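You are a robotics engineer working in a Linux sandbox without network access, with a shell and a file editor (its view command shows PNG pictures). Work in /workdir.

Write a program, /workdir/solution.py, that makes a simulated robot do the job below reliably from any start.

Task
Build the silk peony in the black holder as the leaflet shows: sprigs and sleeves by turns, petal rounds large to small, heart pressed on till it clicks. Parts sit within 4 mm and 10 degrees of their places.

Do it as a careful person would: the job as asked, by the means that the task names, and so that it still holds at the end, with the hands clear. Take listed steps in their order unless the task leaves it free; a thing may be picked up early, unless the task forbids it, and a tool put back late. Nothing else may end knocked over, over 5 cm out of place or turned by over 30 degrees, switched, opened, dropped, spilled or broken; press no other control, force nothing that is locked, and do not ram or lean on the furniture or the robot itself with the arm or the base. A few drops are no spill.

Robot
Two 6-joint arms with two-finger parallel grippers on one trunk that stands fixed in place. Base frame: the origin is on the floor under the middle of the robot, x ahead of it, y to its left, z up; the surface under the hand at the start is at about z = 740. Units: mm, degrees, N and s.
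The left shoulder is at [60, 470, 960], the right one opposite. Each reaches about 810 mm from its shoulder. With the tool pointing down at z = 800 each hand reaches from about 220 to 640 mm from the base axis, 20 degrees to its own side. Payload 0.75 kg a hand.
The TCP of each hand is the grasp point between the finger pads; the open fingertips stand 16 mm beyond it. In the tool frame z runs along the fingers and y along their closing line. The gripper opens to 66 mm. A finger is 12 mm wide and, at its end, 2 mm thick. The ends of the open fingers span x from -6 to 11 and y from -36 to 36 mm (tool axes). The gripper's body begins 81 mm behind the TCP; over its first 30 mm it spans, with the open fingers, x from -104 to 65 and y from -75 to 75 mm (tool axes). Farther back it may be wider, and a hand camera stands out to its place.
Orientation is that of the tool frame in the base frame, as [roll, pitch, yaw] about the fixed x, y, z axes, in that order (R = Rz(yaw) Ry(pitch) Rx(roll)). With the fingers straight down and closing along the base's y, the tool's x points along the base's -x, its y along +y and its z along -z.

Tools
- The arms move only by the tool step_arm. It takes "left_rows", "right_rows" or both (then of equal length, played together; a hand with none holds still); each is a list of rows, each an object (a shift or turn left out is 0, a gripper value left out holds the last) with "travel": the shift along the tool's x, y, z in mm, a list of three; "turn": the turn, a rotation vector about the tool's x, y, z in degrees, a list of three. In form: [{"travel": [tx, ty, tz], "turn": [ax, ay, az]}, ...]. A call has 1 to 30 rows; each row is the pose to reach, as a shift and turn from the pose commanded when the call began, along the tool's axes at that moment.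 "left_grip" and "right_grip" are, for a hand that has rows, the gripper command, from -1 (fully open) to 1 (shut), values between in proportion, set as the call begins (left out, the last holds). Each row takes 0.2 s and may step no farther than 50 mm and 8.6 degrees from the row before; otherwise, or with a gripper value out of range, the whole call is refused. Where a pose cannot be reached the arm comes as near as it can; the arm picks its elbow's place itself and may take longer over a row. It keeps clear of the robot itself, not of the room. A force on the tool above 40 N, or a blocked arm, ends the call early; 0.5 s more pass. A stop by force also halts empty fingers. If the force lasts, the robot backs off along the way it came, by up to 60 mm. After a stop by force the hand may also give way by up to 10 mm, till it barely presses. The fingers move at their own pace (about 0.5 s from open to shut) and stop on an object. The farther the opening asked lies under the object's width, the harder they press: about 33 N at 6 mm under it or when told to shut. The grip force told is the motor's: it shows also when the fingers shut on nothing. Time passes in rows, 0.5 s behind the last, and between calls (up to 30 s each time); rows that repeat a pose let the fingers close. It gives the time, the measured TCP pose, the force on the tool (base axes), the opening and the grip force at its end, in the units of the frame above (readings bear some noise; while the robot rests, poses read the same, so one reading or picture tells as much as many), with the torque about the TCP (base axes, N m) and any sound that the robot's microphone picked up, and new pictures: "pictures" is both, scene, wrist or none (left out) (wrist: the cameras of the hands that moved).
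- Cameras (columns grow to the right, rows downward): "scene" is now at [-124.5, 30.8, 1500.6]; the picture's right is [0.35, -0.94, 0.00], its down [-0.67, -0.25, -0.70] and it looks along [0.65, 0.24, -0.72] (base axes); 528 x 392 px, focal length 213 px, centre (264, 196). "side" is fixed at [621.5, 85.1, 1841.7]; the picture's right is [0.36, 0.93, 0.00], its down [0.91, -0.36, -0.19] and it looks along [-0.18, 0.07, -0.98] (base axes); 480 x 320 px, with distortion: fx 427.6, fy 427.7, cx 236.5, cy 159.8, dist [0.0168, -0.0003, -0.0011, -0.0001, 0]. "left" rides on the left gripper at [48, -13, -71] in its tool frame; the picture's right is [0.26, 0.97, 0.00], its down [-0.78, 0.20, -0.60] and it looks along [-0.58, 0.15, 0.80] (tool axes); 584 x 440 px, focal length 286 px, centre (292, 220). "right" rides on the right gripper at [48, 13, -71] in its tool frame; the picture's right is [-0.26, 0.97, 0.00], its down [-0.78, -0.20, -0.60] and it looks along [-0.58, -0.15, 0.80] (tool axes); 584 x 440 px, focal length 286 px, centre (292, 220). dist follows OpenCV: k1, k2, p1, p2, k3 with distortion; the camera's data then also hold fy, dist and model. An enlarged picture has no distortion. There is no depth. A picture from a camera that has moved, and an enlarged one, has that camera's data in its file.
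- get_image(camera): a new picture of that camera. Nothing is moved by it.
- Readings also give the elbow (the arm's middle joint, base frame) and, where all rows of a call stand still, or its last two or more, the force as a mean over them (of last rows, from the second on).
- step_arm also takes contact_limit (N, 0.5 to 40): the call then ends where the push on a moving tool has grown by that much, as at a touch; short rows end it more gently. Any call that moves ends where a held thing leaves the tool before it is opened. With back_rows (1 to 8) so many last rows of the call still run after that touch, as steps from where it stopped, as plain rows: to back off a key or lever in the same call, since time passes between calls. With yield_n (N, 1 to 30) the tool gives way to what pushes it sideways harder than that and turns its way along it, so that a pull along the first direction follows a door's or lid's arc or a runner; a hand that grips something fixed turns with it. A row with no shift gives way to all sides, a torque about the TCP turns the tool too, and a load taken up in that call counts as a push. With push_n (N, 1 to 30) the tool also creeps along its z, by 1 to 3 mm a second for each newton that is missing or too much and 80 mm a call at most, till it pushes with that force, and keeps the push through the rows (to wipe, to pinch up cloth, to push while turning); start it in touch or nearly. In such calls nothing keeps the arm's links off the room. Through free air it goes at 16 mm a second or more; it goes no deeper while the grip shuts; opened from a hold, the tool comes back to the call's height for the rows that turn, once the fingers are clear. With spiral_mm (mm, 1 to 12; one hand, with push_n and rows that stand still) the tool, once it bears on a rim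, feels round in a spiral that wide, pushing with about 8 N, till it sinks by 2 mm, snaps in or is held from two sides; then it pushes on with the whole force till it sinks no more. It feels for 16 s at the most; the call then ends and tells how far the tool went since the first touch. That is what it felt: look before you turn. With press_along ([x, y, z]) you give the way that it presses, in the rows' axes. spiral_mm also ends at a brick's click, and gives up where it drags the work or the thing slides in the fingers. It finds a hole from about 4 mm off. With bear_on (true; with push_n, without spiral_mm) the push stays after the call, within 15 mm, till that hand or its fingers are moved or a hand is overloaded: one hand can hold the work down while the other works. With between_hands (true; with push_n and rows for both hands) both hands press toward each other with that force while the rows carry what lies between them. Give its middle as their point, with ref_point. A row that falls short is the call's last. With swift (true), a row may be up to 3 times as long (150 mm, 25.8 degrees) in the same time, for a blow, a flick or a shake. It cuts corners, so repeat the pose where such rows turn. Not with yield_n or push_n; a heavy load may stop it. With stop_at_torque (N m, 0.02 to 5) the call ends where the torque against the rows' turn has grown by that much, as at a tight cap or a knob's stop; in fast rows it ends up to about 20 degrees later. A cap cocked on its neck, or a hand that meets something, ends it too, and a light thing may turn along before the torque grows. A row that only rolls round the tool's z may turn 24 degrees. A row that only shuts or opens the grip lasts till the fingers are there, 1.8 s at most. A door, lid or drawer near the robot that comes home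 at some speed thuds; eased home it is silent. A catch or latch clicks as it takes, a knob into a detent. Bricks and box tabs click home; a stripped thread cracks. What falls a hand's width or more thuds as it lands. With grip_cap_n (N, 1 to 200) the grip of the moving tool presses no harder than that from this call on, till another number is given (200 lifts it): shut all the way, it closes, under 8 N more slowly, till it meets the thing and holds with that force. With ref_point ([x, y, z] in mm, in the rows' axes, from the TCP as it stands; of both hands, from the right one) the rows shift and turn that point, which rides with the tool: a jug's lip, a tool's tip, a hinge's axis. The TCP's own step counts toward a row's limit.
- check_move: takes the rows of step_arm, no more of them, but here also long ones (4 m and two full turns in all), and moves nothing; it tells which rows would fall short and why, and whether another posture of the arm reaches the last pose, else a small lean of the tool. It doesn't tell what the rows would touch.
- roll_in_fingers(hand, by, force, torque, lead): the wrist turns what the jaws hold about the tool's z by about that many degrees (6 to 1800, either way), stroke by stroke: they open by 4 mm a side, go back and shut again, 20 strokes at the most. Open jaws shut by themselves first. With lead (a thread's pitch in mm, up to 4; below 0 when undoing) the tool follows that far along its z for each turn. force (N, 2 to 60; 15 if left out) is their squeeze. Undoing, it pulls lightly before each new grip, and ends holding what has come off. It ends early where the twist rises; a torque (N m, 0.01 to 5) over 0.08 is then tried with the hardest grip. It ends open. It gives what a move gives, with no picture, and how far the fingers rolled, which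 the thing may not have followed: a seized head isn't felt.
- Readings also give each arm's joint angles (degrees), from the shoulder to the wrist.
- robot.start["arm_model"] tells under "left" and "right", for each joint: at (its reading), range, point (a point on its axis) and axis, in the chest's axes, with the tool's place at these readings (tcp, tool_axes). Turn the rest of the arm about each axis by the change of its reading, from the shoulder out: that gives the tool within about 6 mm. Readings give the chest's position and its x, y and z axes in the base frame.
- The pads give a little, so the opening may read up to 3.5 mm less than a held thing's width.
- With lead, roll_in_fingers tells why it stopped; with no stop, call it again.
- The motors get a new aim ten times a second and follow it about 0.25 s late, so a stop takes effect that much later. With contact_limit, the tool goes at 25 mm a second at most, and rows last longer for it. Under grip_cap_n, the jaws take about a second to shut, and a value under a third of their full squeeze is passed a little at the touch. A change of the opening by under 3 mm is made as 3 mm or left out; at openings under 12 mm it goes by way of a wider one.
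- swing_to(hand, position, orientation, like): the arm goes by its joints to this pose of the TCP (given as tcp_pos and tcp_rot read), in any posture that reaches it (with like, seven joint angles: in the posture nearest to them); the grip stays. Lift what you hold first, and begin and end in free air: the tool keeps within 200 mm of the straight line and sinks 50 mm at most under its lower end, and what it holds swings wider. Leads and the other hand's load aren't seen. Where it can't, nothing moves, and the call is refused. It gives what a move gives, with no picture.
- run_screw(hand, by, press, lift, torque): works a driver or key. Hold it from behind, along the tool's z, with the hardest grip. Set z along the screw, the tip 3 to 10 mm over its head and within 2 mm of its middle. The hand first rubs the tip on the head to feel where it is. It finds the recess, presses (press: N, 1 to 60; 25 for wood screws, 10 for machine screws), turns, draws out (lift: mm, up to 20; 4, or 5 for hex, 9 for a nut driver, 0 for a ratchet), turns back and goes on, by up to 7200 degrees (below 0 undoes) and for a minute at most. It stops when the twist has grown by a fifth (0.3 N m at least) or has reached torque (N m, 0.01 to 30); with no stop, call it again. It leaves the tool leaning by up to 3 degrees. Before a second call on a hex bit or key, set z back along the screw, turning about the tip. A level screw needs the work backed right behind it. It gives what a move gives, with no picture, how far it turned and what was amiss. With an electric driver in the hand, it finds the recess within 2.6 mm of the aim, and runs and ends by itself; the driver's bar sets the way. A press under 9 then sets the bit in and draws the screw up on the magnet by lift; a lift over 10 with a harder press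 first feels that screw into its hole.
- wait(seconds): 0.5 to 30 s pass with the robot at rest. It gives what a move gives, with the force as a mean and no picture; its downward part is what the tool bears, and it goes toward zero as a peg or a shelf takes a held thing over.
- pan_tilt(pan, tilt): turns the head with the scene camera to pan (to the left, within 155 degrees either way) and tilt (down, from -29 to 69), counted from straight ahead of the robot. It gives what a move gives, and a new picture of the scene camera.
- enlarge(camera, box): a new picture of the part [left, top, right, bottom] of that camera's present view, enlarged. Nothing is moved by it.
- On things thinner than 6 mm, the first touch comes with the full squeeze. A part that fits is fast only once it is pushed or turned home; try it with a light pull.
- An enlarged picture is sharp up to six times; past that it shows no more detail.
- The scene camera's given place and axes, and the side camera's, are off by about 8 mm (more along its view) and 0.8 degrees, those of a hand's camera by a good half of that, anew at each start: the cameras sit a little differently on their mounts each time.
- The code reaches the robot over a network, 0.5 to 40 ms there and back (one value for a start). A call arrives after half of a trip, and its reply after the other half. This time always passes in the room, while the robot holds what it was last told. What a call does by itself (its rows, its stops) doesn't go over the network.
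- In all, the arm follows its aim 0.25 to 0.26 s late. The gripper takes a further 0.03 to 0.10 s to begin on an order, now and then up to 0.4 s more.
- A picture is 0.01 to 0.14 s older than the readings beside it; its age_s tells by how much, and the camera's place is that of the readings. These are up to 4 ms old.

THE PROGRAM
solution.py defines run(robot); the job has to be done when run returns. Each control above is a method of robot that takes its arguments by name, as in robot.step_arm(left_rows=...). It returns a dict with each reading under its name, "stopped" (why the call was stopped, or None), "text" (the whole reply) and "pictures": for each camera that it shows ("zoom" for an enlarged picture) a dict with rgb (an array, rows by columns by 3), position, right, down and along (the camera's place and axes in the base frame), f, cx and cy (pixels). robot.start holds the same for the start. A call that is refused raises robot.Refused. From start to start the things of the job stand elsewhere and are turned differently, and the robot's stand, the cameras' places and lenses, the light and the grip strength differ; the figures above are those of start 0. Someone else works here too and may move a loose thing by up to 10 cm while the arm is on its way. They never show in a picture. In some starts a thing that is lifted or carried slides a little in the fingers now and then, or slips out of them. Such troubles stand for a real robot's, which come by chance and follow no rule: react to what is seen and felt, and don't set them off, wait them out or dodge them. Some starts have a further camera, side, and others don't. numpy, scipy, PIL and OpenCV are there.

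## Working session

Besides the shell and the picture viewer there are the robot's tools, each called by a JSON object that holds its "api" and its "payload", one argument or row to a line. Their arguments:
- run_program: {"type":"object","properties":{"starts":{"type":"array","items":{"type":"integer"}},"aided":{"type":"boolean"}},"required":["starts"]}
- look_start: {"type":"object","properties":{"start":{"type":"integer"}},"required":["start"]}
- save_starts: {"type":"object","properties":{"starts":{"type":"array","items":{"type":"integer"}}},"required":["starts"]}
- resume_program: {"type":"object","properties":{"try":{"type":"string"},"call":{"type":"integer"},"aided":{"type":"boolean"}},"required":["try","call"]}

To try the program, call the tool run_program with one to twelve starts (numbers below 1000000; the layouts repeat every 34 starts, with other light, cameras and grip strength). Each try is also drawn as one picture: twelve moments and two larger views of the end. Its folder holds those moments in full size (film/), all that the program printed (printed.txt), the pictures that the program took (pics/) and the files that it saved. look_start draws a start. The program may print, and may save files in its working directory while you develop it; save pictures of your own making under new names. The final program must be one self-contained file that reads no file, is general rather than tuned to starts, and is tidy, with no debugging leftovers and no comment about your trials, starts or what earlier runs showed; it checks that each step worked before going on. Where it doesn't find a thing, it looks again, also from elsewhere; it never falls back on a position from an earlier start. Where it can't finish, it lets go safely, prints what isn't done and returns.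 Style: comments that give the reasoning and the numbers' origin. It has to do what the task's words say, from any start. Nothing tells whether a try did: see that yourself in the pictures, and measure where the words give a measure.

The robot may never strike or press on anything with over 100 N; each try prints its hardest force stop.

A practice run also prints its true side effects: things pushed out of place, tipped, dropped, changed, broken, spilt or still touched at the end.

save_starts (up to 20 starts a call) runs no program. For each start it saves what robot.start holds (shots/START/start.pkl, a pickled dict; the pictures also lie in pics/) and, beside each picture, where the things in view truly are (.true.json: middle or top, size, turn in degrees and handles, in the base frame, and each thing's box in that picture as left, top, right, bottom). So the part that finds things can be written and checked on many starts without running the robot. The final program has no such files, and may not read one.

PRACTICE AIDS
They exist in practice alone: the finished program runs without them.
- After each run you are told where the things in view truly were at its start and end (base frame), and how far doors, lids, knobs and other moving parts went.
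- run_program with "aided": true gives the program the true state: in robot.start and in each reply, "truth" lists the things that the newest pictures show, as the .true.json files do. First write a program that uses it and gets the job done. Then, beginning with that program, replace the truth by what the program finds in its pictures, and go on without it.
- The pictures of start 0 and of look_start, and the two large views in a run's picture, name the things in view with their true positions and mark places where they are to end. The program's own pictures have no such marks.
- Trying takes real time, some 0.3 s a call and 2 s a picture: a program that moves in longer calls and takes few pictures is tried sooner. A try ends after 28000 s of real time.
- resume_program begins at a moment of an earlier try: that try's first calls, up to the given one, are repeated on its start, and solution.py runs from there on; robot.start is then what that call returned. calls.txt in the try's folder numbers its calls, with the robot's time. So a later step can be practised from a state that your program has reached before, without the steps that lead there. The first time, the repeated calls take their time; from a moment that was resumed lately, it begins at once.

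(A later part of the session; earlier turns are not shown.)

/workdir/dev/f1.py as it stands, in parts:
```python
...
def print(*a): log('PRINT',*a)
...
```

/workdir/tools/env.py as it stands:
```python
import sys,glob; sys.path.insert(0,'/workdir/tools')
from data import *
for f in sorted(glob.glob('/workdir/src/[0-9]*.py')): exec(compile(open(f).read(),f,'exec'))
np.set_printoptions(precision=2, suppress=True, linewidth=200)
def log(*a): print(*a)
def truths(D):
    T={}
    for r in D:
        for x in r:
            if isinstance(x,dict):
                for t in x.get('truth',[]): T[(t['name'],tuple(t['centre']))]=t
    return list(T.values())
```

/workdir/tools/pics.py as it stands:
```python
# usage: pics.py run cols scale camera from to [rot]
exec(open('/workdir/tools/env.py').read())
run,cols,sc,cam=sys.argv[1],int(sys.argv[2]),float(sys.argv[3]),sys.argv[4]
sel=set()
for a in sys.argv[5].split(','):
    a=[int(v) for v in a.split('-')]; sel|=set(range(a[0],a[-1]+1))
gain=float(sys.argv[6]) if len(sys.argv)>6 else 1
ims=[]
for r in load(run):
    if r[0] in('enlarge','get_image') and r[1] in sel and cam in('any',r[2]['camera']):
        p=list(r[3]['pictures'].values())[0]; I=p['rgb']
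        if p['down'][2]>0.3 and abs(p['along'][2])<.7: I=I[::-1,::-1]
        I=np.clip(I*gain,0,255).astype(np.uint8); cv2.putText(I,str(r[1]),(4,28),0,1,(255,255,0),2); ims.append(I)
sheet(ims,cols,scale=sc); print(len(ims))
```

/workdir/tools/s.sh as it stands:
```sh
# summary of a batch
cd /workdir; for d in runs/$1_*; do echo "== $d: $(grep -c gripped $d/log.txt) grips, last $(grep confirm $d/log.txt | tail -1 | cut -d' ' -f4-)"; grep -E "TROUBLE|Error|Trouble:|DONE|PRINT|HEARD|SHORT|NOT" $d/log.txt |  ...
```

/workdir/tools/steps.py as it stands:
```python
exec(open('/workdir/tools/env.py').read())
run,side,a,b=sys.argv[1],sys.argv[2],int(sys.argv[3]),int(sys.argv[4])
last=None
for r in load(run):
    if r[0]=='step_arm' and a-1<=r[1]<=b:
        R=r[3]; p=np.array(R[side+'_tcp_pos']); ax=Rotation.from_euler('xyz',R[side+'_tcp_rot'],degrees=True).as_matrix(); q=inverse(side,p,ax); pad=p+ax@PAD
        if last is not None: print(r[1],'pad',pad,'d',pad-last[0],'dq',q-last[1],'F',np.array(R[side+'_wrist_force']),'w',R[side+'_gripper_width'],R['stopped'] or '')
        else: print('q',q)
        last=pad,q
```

{"api": "run_program", "payload": {
  "starts": [111,130,133,103,105,106,110,116,127,122]
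}}

```text
start 111: the program ran to its end; ended at 1960 s after 1500 calls; force stops 0; side effects: none; picture: runs/051_start111/film.png
truly, at the start (base frame, mm): stem holder middle [550.0, 174.0, 760.0], turned 42.0 degrees; flower stem middle [342.0, 249.0, 757.0], turned 174.0 degrees; leaf sprig middle [446.0, -167.0, 746.0], turned 94.0 degrees; stem sleeve middle [337.0, 78.0, 745.0], turned -132.0 degrees; leaf sprig middle [509.0, -130.0, 746.0], turned -92.0 degrees; stem sleeve middle [322.0, -76.0, 751.0], turned -125.0 degrees; leaf sprig middle [624.0, -148.0, 746.0], turned 76.0 degrees; stem sleeve middle [375.0, -167.0, 759.0], turned -139.0 degrees; calyx middle [570.0, -83.0, 746.0], turned 94.0 degrees; petal round middle [775.0, 532.0, 747.0], turned 151.0 degrees; petal round middle [468.0, 388.0, 751.0], turned -78.0 degrees; petal round middle [497.0, 546.0, 754.0], turned -43.0 degrees; petal round middle [617.0, 358.0, 754.0], turned 44.0 degrees; petal round middle [627.0, 40.0, 753.0], turned 10.0 degrees; petal round middle [450.0, 49.0, 752.0], turned 64.0 degrees; petal round middle [534.0, 0.0, 750.0], turned -96.0 degrees
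truly, at the end (base frame, mm): stem holder middle [550.0, 174.0, 760.0], turned 42.0 degrees; flower stem middle [550.0, 174.0, 868.0], turned -69.0 degrees; leaf sprig middle [551.0, 174.0, 818.0], turned 123.0 degrees; stem sleeve middle [551.0, 174.0, 832.0], turned 144.0 degrees; leaf sprig middle [550.0, 174.0, 849.0], turned -7.0 degrees; stem sleeve middle [551.0, 174.0, 863.0], turned -97.0 degrees; leaf sprig middle [551.0, 174.0, 879.0], turned 62.0 degrees; stem sleeve middle [550.0, 174.0, 893.0], turned -100.0 degrees; calyx middle [551.0, 173.0, 910.0], turned 127.0 degrees; petal round middle [550.0, 174.0, 923.0], turned 95.0 degrees; petal round middle [551.0, 174.0, 935.0], turned -98.0 degrees; petal round middle [551.0, 173.0, 945.0], turned -87.0 degrees; petal round middle [551.0, 173.0, 953.0], turned 28.0 degrees; petal round middle [551.0, 174.0, 959.0], turned -30.0 degrees; petal round middle [551.0, 174.0, 965.0], turned 60.0 degrees; petal round middle [551.0, 174.0, 971.0], turned -111.0 degrees

start 130: the program ran to its end; ended at 2070 s after 1631 calls; force stops 1, the hardest at 40 N; side effects: none; picture: runs/051_start130/film.png
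truly, at the start (base frame, mm): stem holder middle [595.0, 99.0, 760.0], turned -66.0 degrees; flower stem middle [358.0, 202.0, 757.0], turned 180.0 degrees; leaf sprig middle [412.0, -223.0, 746.0], turned 90.0 degrees; stem sleeve middle [440.0, 79.0, 751.0], turned 93.0 degrees; leaf sprig middle [473.0, -219.0, 746.0], turned 94.0 degrees; stem sleeve middle [327.0, -55.0, 751.0], turned 111.0 degrees; leaf sprig middle [636.0, -153.0, 746.0], turned -50.0 degrees; stem sleeve middle [330.0, -357.0, 751.0], turned 110.0 degrees; calyx middle [476.0, -206.0, 753.0], turned -37.0 degrees; petal round middle [752.0, 436.0, 747.0], turned 136.0 degrees; petal round middle [482.0, 285.0, 751.0], turned 132.0 degrees; petal round middle [476.0, 447.0, 754.0], turned 133.0 degrees; petal round middle [622.0, 271.0, 754.0], turned 100.0 degrees; petal round middle [627.0, -33.0, 753.0], turned 15.0 degrees; petal round middle [437.0, -62.0, 752.0], turned 61.0 degrees; petal round middle [527.0, -46.0, 750.0], turned -63.0 degrees
truly, at the end (base frame, mm): stem holder middle [595.0, 99.0, 760.0], turned -66.0 degrees; flower stem middle [595.0, 99.0, 868.0], turned -77.0 degrees; leaf sprig middle [595.0, 99.0, 818.0], turned 122.0 degrees; stem sleeve middle [595.0, 99.0, 832.0], turned 113.0 degrees; leaf sprig middle [595.0, 99.0, 849.0], turned -6.0 degrees; stem sleeve middle [595.0, 99.0, 863.0], turned 136.0 degrees; leaf sprig middle [595.0, 99.0, 879.0], turned -108.0 degrees; calyx middle [595.0, 99.0, 910.0], turned -2.0 degrees; petal round middle [595.0, 99.0, 923.0], turned 100.0 degrees; petal round middle [595.0, 99.0, 935.0], turned 129.0 degrees; petal round middle [595.0, 99.0, 945.0], turned 117.0 degrees; petal round middle [595.0, 99.0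, 953.0], turned 71.0 degrees; petal round middle [595.0, 99.0, 959.0], turned 49.0 degrees; petal round middle [595.0, 99.0, 965.0], turned 75.0 degrees; petal round middle [595.0, 99.0, 971.0], turned -66.0 degrees; stamen ring middle [595.0, 99.0, 976.0], turned 24.0 degrees

start 133: the program ran to its end; ended at 1874 s after 1301 calls; force stops 0; side effects: none; picture: runs/051_start133/film.png
truly, at the start (base frame, mm): stem holder middle [527.0, -9.0, 760.0], turned -177.0 degrees; flower stem middle [308.0, 52.0, 757.0], turned 180.0 degrees; leaf sprig middle [400.0, -384.0, 746.0], turned -92.0 degrees; stem sleeve middle [426.0, -136.0, 751.0], turned 28.0 degrees; leaf sprig middle [471.0, -333.0, 746.0], turned -86.0 degrees; stem sleeve middle [390.0, -185.0, 751.0], turned -13.0 degrees; leaf sprig middle [539.0, -371.0, 746.0], turned -94.0 degrees; stem sleeve middle [272.0, -476.0, 751.0], turned 77.0 degrees; calyx middle [658.0, -310.0, 746.0], turned -99.0 degrees; petal round middle [622.0, 317.0, 747.0], turned -150.0 degrees; petal round middle [422.0, 173.0, 751.0], turned -84.0 degrees; petal round middle [376.0, 307.0, 754.0], turned 79.0 degrees; petal round middle [557.0, 150.0, 754.0], turned -18.0 degrees; petal round middle [574.0, -180.0, 753.0], turned 3.0 degrees; petal round middle [424.0, -5.0, 752.0], turned 179.0 degrees; petal round middle [491.0, -117.0, 750.0], turned 93.0 degrees
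truly, at the end (base frame, mm): stem holder middle [527.0, -9.0, 760.0], turned -177.0 degrees; flower stem middle [526.0, -9.0, 868.0], turned -85.0 degrees; leaf sprig middle [526.0, -9.0, 849.0], turned -172.0 degrees; stem sleeve middle [527.0, -9.0, 832.0], turned 27.0 degrees; leaf sprig middle [526.0, -10.0, 818.0], turned -47.0 degrees; stem sleeve middle [527.0, -9.0, 863.0], turned 34.0 degrees; leaf sprig middle [526.0, -9.0, 879.0], turned -97.0 degrees; calyx middle [526.0, -8.0, 910.0], turned -21.0 degrees; petal round middle [526.0, -9.0, 923.0], turned -161.0 degrees; petal round middle [526.0, -9.0, 935.0], turned -70.0 degrees; petal round middle [526.0, -9.0, 945.0], turned 111.0 degrees; petal round middle [526.0, -9.0, 953.0], turned -26.0 degrees; petal round middle [526.0, -9.0, 959.0], turned 44.0 degrees; petal round middle [526.0, -9.0, 965.0], turned 135.0 degrees; petal round middle [526.0, -9.0, 971.0], turned 18.0 degrees; stamen ring middle [526.0, -9.0, 976.0], turned -159.0 degrees

start 103: the program ran to its end; ended at 1674 s after 1198 calls; force stops 0; side effects: none; picture: runs/051_start103/film.png
truly, at the start (base frame, mm): stem holder middle [510.0, 136.0, 760.0], turned -111.0 degrees; flower stem middle [344.0, 223.0, 757.0], turned 177.0 degrees; leaf sprig middle [451.0, -192.0, 746.0], turned -89.0 degrees; stem sleeve middle [413.0, 84.0, 751.0], turned -35.0 degrees; leaf sprig middle [516.0, -160.0, 746.0], turned 98.0 degrees; stem sleeve middle [451.0, -75.0, 751.0], turned 2.0 degrees; leaf sprig middle [621.0, -186.0, 746.0], turned -88.0 degrees; stem sleeve middle [395.0, -293.0, 751.0], turned -55.0 degrees; calyx middle [470.0, -295.0, 746.0], turned -174.0 degrees; petal round middle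 [704.0, 463.0, 747.0], turned -134.0 degrees; petal round middle [473.0, 309.0, 751.0], turned -87.0 degrees; petal round middle [516.0, 472.0, 754.0], turned -66.0 degrees; petal round middle [614.0, 268.0, 754.0], turned -10.0 degrees; petal round middle [641.0, -38.0, 753.0], turned 52.0 degrees; petal round middle [445.0, 6.0, 752.0], turned -20.0 degrees; petal round middle [527.0, 14.0, 750.0], turned 42.0 degrees
truly, at the end (base frame, mm): stem holder middle [510.0, 136.0, 760.0], turned -111.0 degrees; flower stem middle [509.0, 136.0, 868.0], turned -77.0 degrees; leaf sprig middle [509.0, 136.0, 818.0], turned -39.0 degrees; stem sleeve middle [510.0, 136.0, 832.0], turned -20.0 degrees; leaf sprig middle [510.0, 136.0, 849.0], turned 20.0 degrees; stem sleeve middle [509.0, 137.0, 863.0], turned 24.0 degrees; leaf sprig middle [509.0, 136.0, 879.0], turned -97.0 degrees; stem sleeve middle [509.0, 137.0, 893.0], turned 3.0 degrees; calyx middle [509.0, 137.0, 910.0], turned -127.0 degrees; petal round middle [509.0, 137.0, 923.0], turned -172.0 degrees; petal round middle [509.0, 136.0, 935.0], turned -105.0 degrees; petal round middle [509.0, 136.0, 945.0], turned -105.0 degrees; petal round middle [509.0, 136.0, 953.0], turned -13.0 degrees; petal round middle [509.0, 136.0, 959.0], turned 74.0 degrees; petal round middle [509.0, 136.0, 965.0], turned -71.0 degrees; petal round middle [509.0, 136.0, 971.0], turned 32.0 degrees

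start 105: the program ran to its end; ended at 1533 s after 1113 calls; force stops 0; side effects: none; picture: runs/051_start105/film.png
truly, at the start (base frame, mm): stem holder middle [418.0, 118.0, 760.0], turned -52.0 degrees; flower stem middle [296.0, 196.0, 757.0], turned 179.0 degrees; leaf sprig middle [389.0, -217.0, 746.0], turned -98.0 degrees; stem sleeve middle [306.0, 37.0, 751.0], turned -178.0 degrees; leaf sprig middle [461.0, -199.0, 746.0], turned -91.0 degrees; stem sleeve middle [344.0, -110.0, 745.0], turned 97.0 degrees; leaf sprig middle [608.0, -135.0, 746.0], turned -76.0 degrees; stem sleeve middle [272.0, -200.0, 751.0], turned 63.0 degrees; calyx middle [527.0, -138.0, 746.0], turned 25.0 degrees; petal round middle [640.0, 450.0, 747.0], turned -13.0 degrees; petal round middle [414.0, 275.0, 751.0], turned -69.0 degrees; petal round middle [483.0, 428.0, 754.0], turned -6.0 degrees; petal round middle [569.0, 282.0, 754.0], turned -22.0 degrees; petal round middle [563.0, 161.0, 753.0], turned 121.0 degrees; petal round middle [387.0, -30.0, 752.0], turned 49.0 degrees; petal round middle [546.0, -1.0, 750.0], turned 46.0 degrees
truly, at the end (base frame, mm): stem holder middle [418.0, 118.0, 760.0], turned -52.0 degrees; flower stem middle [419.0, 118.0, 868.0], turned -83.0 degrees; leaf sprig middle [418.0, 118.0, 818.0], turned 167.0 degrees; stem sleeve middle [418.0, 118.0, 832.0], turned -161.0 degrees; leaf sprig middle [418.0, 118.0, 849.0], turned -125.0 degrees; stem sleeve middle [418.0, 118.0, 863.0], turned 128.0 degrees; leaf sprig middle [418.0, 117.0, 879.0], turned -65.0 degrees; stem sleeve middle [418.0, 118.0, 893.0], turned 77.0 degrees; calyx middle [418.0, 117.0, 910.0], turned 53.0 degrees; petal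 round middle [419.0, 117.0, 923.0], turned -58.0 degrees; petal round middle [419.0, 118.0, 935.0], turned -85.0 degrees; petal round middle [418.0, 118.0, 945.0], turned -46.0 degrees; petal round middle [419.0, 117.0, 953.0], turned -46.0 degrees; petal round middle [419.0, 117.0, 959.0], turned -177.0 degrees; petal round middle [418.0, 117.0, 965.0], turned -16.0 degrees; petal round middle [419.0, 117.0, 971.0], turned -4.0 degrees

start 106: the program ran to its end; ended at 1865 s after 1378 calls; force stops 1, the hardest at 40 N; side effects: none; picture: runs/051_start106/film.png
truly, at the start (base frame, mm): stem holder middle [424.0, 68.0, 760.0], turned 2.0 degrees; flower stem middle [297.0, 224.0, 757.0], turned 177.0 degrees; leaf sprig middle [386.0, -178.0, 746.0], turned -93.0 degrees; stem sleeve middle [320.0, 81.0, 751.0], turned 26.0 degrees; leaf sprig middle [456.0, -165.0, 746.0], turned -102.0 degrees; stem sleeve middle [264.0, -45.0, 751.0], turned 112.0 degrees; leaf sprig middle [564.0, -180.0, 746.0], turned -120.0 degrees; stem sleeve middle [343.0, -292.0, 751.0], turned 167.0 degrees; calyx middle [515.0, -287.0, 746.0], turned 101.0 degrees; petal round middle [541.0, 423.0, 747.0], turned 75.0 degrees; petal round middle [440.0, 230.0, 751.0], turned -157.0 degrees; petal round middle [351.0, 449.0, 754.0], turned 124.0 degrees; petal round middle [604.0, 208.0, 754.0], turned 1.0 degrees; petal round middle [572.0, -31.0, 753.0], turned -76.0 degrees; petal round middle [393.0, -40.0, 752.0], turned 35.0 degrees; petal round middle [537.0, 58.0, 750.0], turned 43.0 degrees
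truly, at the end (base frame, mm): stem holder middle [424.0, 68.0, 760.0], turned 2.0 degrees; flower stem middle [423.0, 68.0, 868.0], turned -88.0 degrees; leaf sprig middle [424.0, 68.0, 818.0], turned -42.0 degrees; stem sleeve middle [424.0, 68.0, 863.0], turned 92.0 degrees; leaf sprig middle [424.0, 68.0, 849.0], turned -175.0 degrees; stem sleeve middle [424.0, 69.0, 832.0], turned 156.0 degrees; leaf sprig middle [424.0, 68.0, 879.0], turned -94.0 degrees; stem sleeve middle [423.0, 68.0, 893.0], turned 120.0 degrees; calyx middle [423.0, 68.0, 910.0], turned 15.0 degrees; petal round middle [423.0, 68.0, 923.0], turned 32.0 degrees; petal round middle [424.0, 68.0, 935.0], turned -170.0 degrees; petal round middle [424.0, 68.0, 945.0], turned 124.0 degrees; petal round middle [423.0, 68.0, 953.0], turned -19.0 degrees; petal round middle [424.0, 68.0, 959.0], turned -52.0 degrees; petal round middle [424.0, 68.0, 965.0], turned 41.0 degrees; petal round middle [423.0, 68.0, 971.0], turned 91.0 degrees

start 110: the program ran to its end; ended at 1717 s after 1245 calls; force stops 0; side effects: none; picture: runs/051_start110/film.png
truly, at the start (base frame, mm): stem holder middle [444.0, 97.0, 760.0], turned -90.0 degrees; flower stem middle [307.0, 166.0, 757.0], turned -177.0 degrees; leaf sprig middle [400.0, -229.0, 746.0], turned -88.0 degrees; stem sleeve middle [354.0, 83.0, 751.0], turned -136.0 degrees; leaf sprig middle [466.0, -252.0, 746.0], turned -83.0 degrees; stem sleeve middle [276.0, -135.0, 751.0], turned -177.0 degrees; leaf sprig middle [533.0, -262.0, 746.0], turned -90.0 degrees; stem sleeve middle [440.0, -377.0, 751.0], turned -49.0 degrees; calyx middle [310.0, -289.0, 754.0], turned -32.0 degrees; petal round middle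 [641.0, 351.0, 747.0], turned 55.0 degrees; petal round middle [426.0, 258.0, 751.0], turned -79.0 degrees; petal round middle [445.0, 405.0, 754.0], turned -29.0 degrees; petal round middle [572.0, 169.0, 754.0], turned 126.0 degrees; petal round middle [580.0, -1.0, 753.0], turned 85.0 degrees; petal round middle [388.0, -61.0, 752.0], turned 27.0 degrees; petal round middle [479.0, -14.0, 750.0], turned 89.0 degrees
truly, at the end (base frame, mm): stem holder middle [444.0, 97.0, 760.0], turned -90.0 degrees; flower stem middle [444.0, 98.0, 868.0], turned -81.0 degrees; leaf sprig middle [444.0, 98.0, 818.0], turned 138.0 degrees; stem sleeve middle [443.0, 97.0, 832.0], turned -114.0 degrees; leaf sprig middle [444.0, 97.0, 849.0], turned -160.0 degrees; stem sleeve middle [444.0, 98.0, 863.0], turned -134.0 degrees; leaf sprig middle [443.0, 97.0, 879.0], turned -92.0 degrees; stem sleeve middle [444.0, 97.0, 893.0], turned -92.0 degrees; calyx middle [444.0, 97.0, 910.0], turned -28.0 degrees; petal round middle [444.0, 98.0, 923.0], turned 24.0 degrees; petal round middle [444.0, 98.0, 935.0], turned -92.0 degrees; petal round middle [444.0, 98.0, 945.0], turned -63.0 degrees; petal round middle [443.0, 98.0, 953.0], turned 173.0 degrees; petal round middle [443.0, 98.0, 959.0], turned -17.0 degrees; petal round middle [443.0, 98.0, 965.0], turned 18.0 degrees; petal round middle [443.0, 98.0, 971.0], turned 30.0 degrees

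start 116: the program ran to its end; ended at 1928 s after 1316 calls; force stops 0; side effects: none; picture: runs/051_start116/film.png
truly, at the start (base frame, mm): stem holder middle [489.0, 13.0, 760.0], turned -49.0 degrees; flower stem middle [348.0, 113.0, 757.0], turned -176.0 degrees; leaf sprig middle [455.0, -345.0, 746.0], turned -95.0 degrees; stem sleeve middle [341.0, -40.0, 751.0], turned -125.0 degrees; leaf sprig middle [509.0, -295.0, 746.0], turned -90.0 degrees; stem sleeve middle [407.0, -264.0, 751.0], turned 154.0 degrees; leaf sprig middle [599.0, -394.0, 746.0], turned 71.0 degrees; stem sleeve middle [350.0, -432.0, 751.0], turned 79.0 degrees; calyx middle [404.0, -349.0, 746.0], turned 168.0 degrees; petal round middle [727.0, 353.0, 747.0], turned -80.0 degrees; petal round middle [468.0, 183.0, 751.0], turned 173.0 degrees; petal round middle [473.0, 340.0, 754.0], turned -155.0 degrees; petal round middle [625.0, 211.0, 754.0], turned -10.0 degrees; petal round middle [608.0, -249.0, 753.0], turned -6.0 degrees; petal round middle [446.0, -130.0, 752.0], turned 156.0 degrees; petal round middle [584.0, -143.0, 750.0], turned -112.0 degrees
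truly, at the end (base frame, mm): stem holder middle [489.0, 13.0, 760.0], turned -49.0 degrees; flower stem middle [489.0, 13.0, 868.0], turned -84.0 degrees; leaf sprig middle [489.0, 13.0, 849.0], turned 176.0 degrees; stem sleeve middle [489.0, 14.0, 832.0], turned -96.0 degrees; leaf sprig middle [489.0, 13.0, 818.0], turned -59.0 degrees; stem sleeve middle [489.0, 13.0, 863.0], turned 160.0 degrees; leaf sprig middle [489.0, 13.0, 879.0], turned -113.0 degrees; stem sleeve middle [489.0, 13.0, 893.0], turned -166.0 degrees; calyx middle [489.0, 14.0, 910.0], turned -142.0 degrees; petal round middle [489.0, 14.0, 923.0], turned -115.0 degrees; petal round middle [489.0, 13.0, 935.0], turned -166.0 degrees; petal round middle [489.0, 13.0, 945.0], turned -155.0 degrees; petal round middle [489.0, 13.0, 953.0], turned -27.0 degrees; petal round middle [489.0, 13.0, 959.0], turned 40.0 degrees; petal round middle [489.0, 13.0, 965.0], turned 165.0 degrees; petal round middle [489.0, 13.0, 971.0], turned -70.0 degrees

start 127: the program ran to its end; ended at 1806 s after 1294 calls; force stops 0; side effects: none; picture: runs/051_start127/film.png
truly, at the start (base frame, mm): stem holder middle [479.0, 44.0, 760.0], turned 54.0 degrees; flower stem middle [364.0, 86.0, 757.0], turned 174.0 degrees; leaf sprig middle [443.0, -295.0, 746.0], turned -90.0 degrees; stem sleeve middle [370.0, -128.0, 759.0], turned -61.0 degrees; leaf sprig middle [509.0, -330.0, 746.0], turned -78.0 degrees; stem sleeve middle [447.0, -145.0, 751.0], turned 47.0 degrees; leaf sprig middle [604.0, -294.0, 746.0], turned -82.0 degrees; stem sleeve middle [334.0, -465.0, 751.0], turned 172.0 degrees; calyx middle [538.0, -260.0, 746.0], turned -179.0 degrees; petal round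 middle [754.0, 391.0, 747.0], turned -39.0 degrees; petal round middle [489.0, 210.0, 751.0], turned 3.0 degrees; petal round middle [476.0, 350.0, 754.0], turned -35.0 degrees; petal round middle [617.0, 175.0, 754.0], turned -7.0 degrees; petal round middle [638.0, -84.0, 753.0], turned 6.0 degrees; petal round middle [442.0, -86.0, 752.0], turned 21.0 degrees; petal round middle [540.0, -77.0, 750.0], turned 36.0 degrees
truly, at the end (base frame, mm): stem holder middle [479.0, 44.0, 760.0], turned 54.0 degrees; flower stem middle [479.0, 44.0, 868.0], turned -84.0 degrees; leaf sprig middle [479.0, 44.0, 818.0], turned -73.0 degrees; stem sleeve middle [479.0, 44.0, 832.0], turned -38.0 degrees; leaf sprig middle [479.0, 44.0, 849.0], turned 157.0 degrees; stem sleeve middle [479.0, 45.0, 863.0], turned 44.0 degrees; leaf sprig middle [479.0, 45.0, 879.0], turned 25.0 degrees; stem sleeve middle [479.0, 44.0, 893.0], turned -67.0 degrees; calyx middle [479.0, 45.0, 910.0], turned -134.0 degrees; petal round middle [479.0, 45.0, 923.0], turned -85.0 degrees; petal round middle [479.0, 45.0, 935.0], turned 9.0 degrees; petal round middle [479.0, 45.0, 945.0], turned -80.0 degrees; petal round middle [479.0, 45.0, 953.0], turned -24.0 degrees; petal round middle [479.0, 45.0, 959.0], turned 64.0 degrees; petal round middle [479.0, 45.0, 965.0], turned 36.0 degrees; petal round middle [479.0, 45.0, 971.0], turned -16.0 degrees

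start 122: the program ran to its end; ended at 1737 s after 1267 calls; force stops 0; side effects: none; picture: runs/051_start122/film.png
truly, at the start (base frame, mm): stem holder middle [473.0, 60.0, 760.0], turned 30.0 degrees; flower stem middle [299.0, 162.0, 757.0], turned -171.0 degrees; leaf sprig middle [400.0, -284.0, 746.0], turned 97.0 degrees; stem sleeve middle [318.0, 7.0, 751.0], turned 99.0 degrees; leaf sprig middle [464.0, -285.0, 746.0], turned -93.0 degrees; stem sleeve middle [300.0, -204.0, 759.0], turned -127.0 degrees; leaf sprig middle [631.0, -231.0, 746.0], turned 75.0 degrees; stem sleeve middle [279.0, -419.0, 751.0], turned 49.0 degrees; calyx middle [677.0, -266.0, 746.0], turned 75.0 degrees; petal round middle [535.0, 416.0, 747.0], turned 155.0 degrees; petal round middle [414.0, 223.0, 751.0], turned -75.0 degrees; petal round middle [374.0, 390.0, 754.0], turned -148.0 degrees; petal round middle [564.0, 261.0, 754.0], turned -47.0 degrees; petal round middle [570.0, -68.0, 753.0], turned 10.0 degrees; petal round middle [389.0, -96.0, 752.0], turned 36.0 degrees; petal round middle [470.0, -72.0, 750.0], turned 78.0 degrees
truly, at the end (base frame, mm): stem holder middle [473.0, 60.0, 760.0], turned 30.0 degrees; flower stem middle [473.0, 60.0, 868.0], turned -84.0 degrees; leaf sprig middle [473.0, 60.0, 818.0], turned 118.0 degrees; stem sleeve middle [472.0, 60.0, 832.0], turned 114.0 degrees; leaf sprig middle [472.0, 60.0, 849.0], turned 150.0 degrees; stem sleeve middle [473.0, 60.0, 863.0], turned -79.0 degrees; leaf sprig middle [473.0, 59.0, 879.0], turned 51.0 degrees; stem sleeve middle [473.0, 59.0, 893.0], turned 36.0 degrees; calyx middle [473.0, 59.0, 910.0], turned 126.0 degrees; petal round middle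 [472.0, 60.0, 923.0], turned 115.0 degrees; petal round middle [473.0, 59.0, 935.0], turned -67.0 degrees; petal round middle [473.0, 59.0, 945.0], turned -152.0 degrees; petal round middle [473.0, 60.0, 953.0], turned -68.0 degrees; petal round middle [473.0, 60.0, 959.0], turned 22.0 degrees; petal round middle [473.0, 60.0, 965.0], turned 32.0 degrees; petal round middle [473.0, 59.0, 971.0], turned 99.0 degrees
```

```bash
cd /workdir; sh tools/s.sh 051 14 170
```

```text
== runs/051_start103: 26 grips, last ('heart', 0) 19.0
214 322s HEARD ['heard: thud']
1181 1656s HEARD ['heard: snap']
1198 1674s PRINT The peony is built, and its heart has clicked home.
== runs/051_start105: 23 grips, last ('heart', 0) 18.0
1034 1447s TROUBLE the heart is not where it was
1098 1516s HEARD ['heard: snap']
1113 1533s PRINT The peony is built, and its heart has clicked home.
== runs/051_start106: 32 grips, last ('heart', 0) 19.0
289 441s HEARD ['heard: thud']
423 635s TROUBLE the sleeve was not gripped
675 961s TROUBLE the right arm stopped short: stopped in row 1 (right hand): the force on the tool passed its limit at 40 N (the readings are from after the stop); the co
927 1293s TROUBLE the 84 mm petal round did not stay in the fingers
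952 1322s TROUBLE the underside of the 84 mm petal round is not in sight
981 1354s TROUBLE the 84 mm petal round is not where it was
1360 1846s HEARD ['heard: snap']
1378 1865s PRINT The peony is built, and its heart has clicked home.
== runs/051_start110: 29 grips, last ('heart', 0) 19.0
830 1159s TROUBLE the 84 mm petal round was not gripped
1231 1700s HEARD ['heard: snap']
1245 1717s PRINT The peony is built, and its heart has clicked home.
== runs/051_start111: 29 grips, last ('heart', 0) 20.0
194 285s TROUBLE the sprig was not gripped
322 462s TROUBLE the sprig is not where it was
727 1000s TROUBLE the 122 mm petal round is not where it was
747 1020s TROUBLE the 122 mm petal round is not where it was
774 1046s TROUBLE the 122 mm petal round was not gripped
990 1343s TROUBLE the 70 mm petal round is not where it was
1010 1366s TROUBLE the 70 mm petal round is not where it was
1030 1389s TROUBLE the 70 mm petal round is not where it was
1050 1412s TROUBLE the 70 mm petal round is not where it was
1070 1435s TROUBLE the 70 mm petal round is not where it was
1410 1861s TROUBLE the heart did not click
1487 1944s HEARD ['heard: snap']
1500 1960s PRINT The peony is built, and its heart has clicked home.
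== runs/051_start116: 31 grips, last ('heart', 0) 19.5
1303 1913s HEARD ['heard: snap']
1316 1928s PRINT The peony is built, and its heart has clicked home.
== runs/051_start122: 26 grips, last ('heart', 0) 19.0
188 287s HEARD ['heard: thud']
1159 1626s TROUBLE the heart did not click
1248 1717s HEARD ['heard: snap']
1267 1737s PRINT The peony is built, and its heart has clicked home.
== runs/051_start127: 30 grips, last ('heart', 0) 19.5
266 401s HEARD ['heard: thud']
1275 1786s HEARD ['heard: snap']
1294 1806s PRINT The peony is built, and its heart has clicked home.
== runs/051_start130: 29 grips, last ('heart', 0) 18.5
105 167s TROUBLE the right arm stopped short: stopped in row 1 (right hand): the force on the tool passed its limit at 40 N (the readings are from after the stop); the co
307 440s TROUBLE the calyx was not gripped
957 1373s TROUBLE the 42 mm petal round is not where it was
1175 1624s TROUBLE the heart did not click
1288 1734s TROUBLE the heart did not click
1398 1840s TROUBLE the heart did not click
1506 1944s TROUBLE the heart did not click
1595 2037s HEARD ['heard: snap']
1631 2070s PRINT The peony is built, and its heart has clicked home.
== runs/051_start133: 28 grips, last ('heart', 0) 16.0
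196 290s HEARD ['heard: thud']
538 785s TROUBLE the sleeve did not go in
1091 1570s TROUBLE the round is not in its place
1108 1594s HEARD ['heard: thud']
1280 1853s HEARD ['heard: snap']
1301 1874s PRINT The peony is built, and its heart has clicked home.
```

View /workdir/runs/051_start133/film.png

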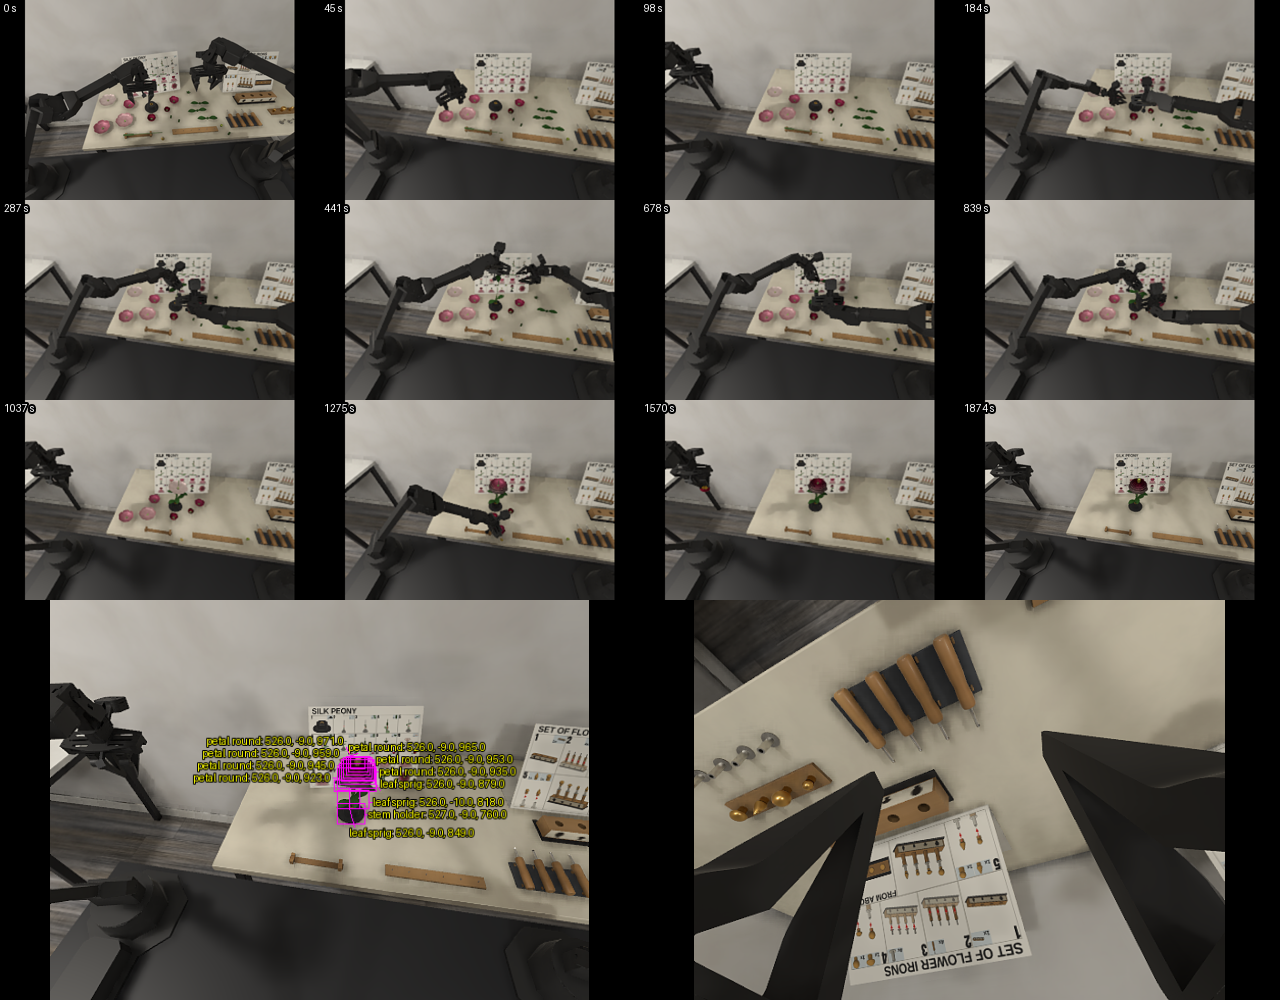

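```bash
cd /workdir; ls runs/051_start133; cat runs/051_start133/printed.txt | tail -5; grep -v -e survey -e travel -e calibrated -e '^  *[-0-9]' -e watching runs/051_start133/log.txt | awk '$1>=1035 && $1<=1150' | cut -c1-190; grep survey runs/051_start133/log.txt | tail -1 | cut -c1-400
```

```text
calls.txt
data.pkl
film
film.png
log.txt
pics
printed.txt
solution.py
1036 1493s above 5 [ 0.22 -0.27  9.23]
1037 1494s enter [ 0.33  0.41 11.34] [14.2, -13.5, 3.8]
1037 1494s led 13.804196667143948 [ 0.33  0.41 11.34]
1042 1506s confirm ('round', 42) 14.0
1047 1515s outline stamen [269.63 -64.72 749.3 ] [0.01 0.04 1.  ] 0.08371758550171446
1047 1515s inspect stamen [269.63 -64.72 749.3 ] [1.19 1.96 2.3 ] 0.08371758550171446
1054 1522s down [-0.38  0.4   0.9 ] [ 0.1   0.06 -0.46] [5.5 5.3 3.7 4.6 4.6 3.3 5.3]
1055 1523s gripped stamen 20.3 -98.77436282256113 37 [-0.61  0.   -0.8 ] [13.5  -0.   22.09]
1060 1530s watch [(15, 230), (95, 205)]
1066 1541s sight stamen mouth [ 2.27  2.86 -0.68] 0.12 end [-1.6   1.56  3.42] 0.16
1084 1558s above 12 [ 0.03 -0.18  5.66]
1085 1558s enter [-0.35  0.63  5.15] [8.7, -8.0, 5.6]
1086 1559s led 9.83457142225408 [-0.05 -0.16 11.87]
1091 1570s confirm ('stamen', 0) 3.5
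1091 1570s confirm ('round', 42) 6.5
1091 1570s confirm ('round', 56) 13.5
1091 1570s TROUBLE the round is not in its place
1096 1578s confirm ('round', 56) 14.5
1107 1590s search [('70 mm petal round', [406.0, 118.0, 748.0]), ('70 mm petal round', [401.0, 151.0, 748.0]), ('stamen', [422.0, 138.0, 747.0])]
1108 1594s HEARD ['heard: thud']
1109 1594s search [('stamen', [390.0, 8.0, 747.0])]
1111 1600s search [('stamen', [389.0, 8.0, 747.0])]
1113 1605s search [('stamen', [391.0, 11.0, 747.0])]
1115 1609s search [('stamen', [391.0, 9.0, 747.0]), ('heart', [331.0, -461.0, 756.0])]
1117 1616s search [('stamen', [390.0, 6.0, 747.0])]
1119 1621s search [('42 mm petal round', [370.0, -111.0, 748.0]), ('stamen', [384.0, 3.0, 747.0])]
1126 1638s inspect 42 mm petal round [ 370.65 -111.84  747.47] [ 0.9  -0.83 -0.03] 0.3634106325895875
1133 1645s down [-0.05  0.42  0.47] [ 0.19 -0.14  0.35] [4.2 3.5 4.3 5.2 4.  5.7 5.8]
1134 1647s gripped 42 mm petal round 39.5 -61.93676129896178 37 [-0.61 -0.   -0.79] [16.23  0.   19.42]
1139 1654s watch [(15, 205), (95, 205)]
1146 1669s sight 42 mm petal round mouth [ 2.89  3.68 -0.82] 0.03 end [-0.07 -0.26  0.56] 0.04
1104 1578s survey [('heart', [333.0, -455.0, 756.0]), ('holder', [527.0, -10.0, 780.0])] 1
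```

```bash
cd /workdir; ls runs/051_start133/film; python3 - <<'E'
import cv2,glob
f=sorted(glob.glob('/workdir/runs/051_start133/film/*'))
f=[x for x in f if '1570' in x] or f[10:11]
im=cv2.imread(f[0]); print(f,im.shape)
cv2.imwrite('/workdir/view/b.png',cv2.resize(im[90:240,0:200],None,fx=4,fy=4,interpolation=cv2.INTER_CUBIC))
E
python3 tools/steps.py 051_start133 left 1070 1092 | cut -c1-170; python3 tools/pics.py 051_start133 3 0.7 any 1060-1067,1091-1092,1107-1107 1.3
```

```text
00_0s.png
01_45s.png
02_98s.png
03_184s.png
04_287s.png
05_441s.png
06_678s.png
07_839s.png
08_1037s.png
09_1275s.png
10_1570s.png
11_1874s.png
['/workdir/runs/051_start133/film/10_1570s.png'] (400, 640, 3)
q [45.34 42.1  40.76  0.54 59.93 -5.1 ]
1070 pad [ 532.64   -9.97 1004.51] d [ 2.27 -2.01 -1.48] dq [ 0.06  0.82 -1.13 -0.28  0.1   0.36] F [-15.3  16.6  -6.1] w 19.6 
1071 pad [ 530.96  -12.69 1001.82] d [-1.68 -2.72 -2.69] dq [ 0.32  0.04  0.49 -0.22 -0.63  0.37] F [ 6.4 -5.6  5.4] w 19.6 
1072 pad [530.21 -11.85 989.53] d [ -0.75   0.84 -12.29] dq [-0.02  0.08  1.86  0.06 -1.14 -0.09] F [10.  -9.5  4.7] w 19.6 
1073 pad [529.65 -11.5  986.1 ] d [-0.56  0.35 -3.43] dq [ 0.01  0.02  0.49  0.01 -0.2   0.06] F [ 10.9 -12.7   4.7] w 19.6 
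1074 pad [529.95 -11.2  986.  ] d [ 0.3  0.3 -0.1] dq [-0.04 -0.    0.03  0.03 -0.02 -0.05] F [ 2.2 -2.3 -0.4] w 19.6 
1075 pad [530.17 -11.22 986.51] d [ 0.22 -0.02  0.51] dq [-0.02 -0.04  0.02  0.02 -0.08 -0.02] F [-11.6   9.8  -5.3] w 19.6 
1076 pad [530.37 -11.22 987.01] d [0.2 0.  0.5] dq [-0.01  0.06 -0.21  0.01  0.15 -0.02] F [-9.9 10.2 -4.9] w 19.6 
1077 pad [531.25 -11.18 990.15] d [0.88 0.04 3.14] dq [-0.04 -0.17 -0.13 -0.05 -0.11  0.02] F [-12.7  12.1  -6.8] w 19.6 
1078 pad [531.55 -11.28 991.15] d [ 0.3 -0.1  1. ] dq [-0.02  0.14 -0.44  0.01  0.3  -0.02] F [-5.6  6.3 -2.5] w 19.6 
1079 pad [531.55 -11.18 991.15] d [0.  0.1 0. ] dq [-0.01 -0.03  0.05  0.01 -0.02 -0.01] F [-5.   5.5 -1.9] w 19.6 
1080 pad [531.42 -11.04 989.03] d [-0.13  0.14 -2.12] dq [ 0.01  0.1   0.14 -0.02 -0.04  0.  ] F [ 2.5 -2.8  1.6] w 19.6 
1081 pad [531.42 -11.04 989.03] d [0. 0. 0.] dq [0. 0. 0. 0. 0. 0.] F [-0.9  0.1 -0.3] w 19.6 
1082 pad [530.98 -10.74 988.32] d [-0.44  0.3  -0.71] dq [-0.03 -0.09  0.25  0.13 -0.05 -0.09] F [ 10.4 -11.2   4.5] w 19.6 
1083 pad [530.88 -10.74 988.22] d [-0.1  0.  -0.1] dq [ 0.01 -0.03  0.07 -0.01 -0.04  0.01] F [-0.3  1.2 -1.7] w 19.6 
1084 pad [530.8  -11.02 989.02] d [-0.08 -0.28  0.8 ] dq [ 0.07  0.07 -0.28 -0.16  0.2   0.14] F [-11.7  12.   -6.1] w 19.6 
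1085 pad [531.14 -11.79 989.55] d [ 0.34 -0.77  0.53] dq [-0.   -0.05  0.11  0.1  -0.36 -0.12] F [ 8.7 -8.   5.6] w 19.6 
1086 pad [530.89 -11.1  982.81] d [-0.26  0.69 -6.74] dq [ 0.    0.04  1.06 -0.11 -0.7   0.12] F [ 10.1 -11.    5.5] w 19.6 
1087 pad [530.12 -10.76 981.58] d [-0.77  0.34 -1.23] dq [ 0.    0.04  0.03  0.09  0.23 -0.06] F [-6.9  7.  -4.8] w 28.3 
1088 pad [ 530.48  -10.92 1014.97] d [ 0.36 -0.16 33.4 ] dq [-0.    0.57 -7.1  -0.04  5.62  0.08] F [-15.6  16.7  -7.3] w 28.3 
1089 pad [ 290.2   523.49 1060.11] d [-240.29  534.41   45.14] dq [-58.99 -72.62  78.7    0.34  22.12  -3.58] F [8.2 0.2 4.2] w 28.3 
1090 pad [ 289.27  523.29 1059.52] d [-0.93 -0.2  -0.6 ] dq [ 0.01 -0.12  0.19 -0.02  0.03  0.01] F [6.1 1.3 2.3] w 28.3 
1092 pad [ 288.35  523.16 1059.52] d [-0.92 -0.13  0.  ] dq [-0.1  -0.1   0.06  0.09  0.15 -0.01] F [4.6 0.4 1. ] w 28.3 
4
```

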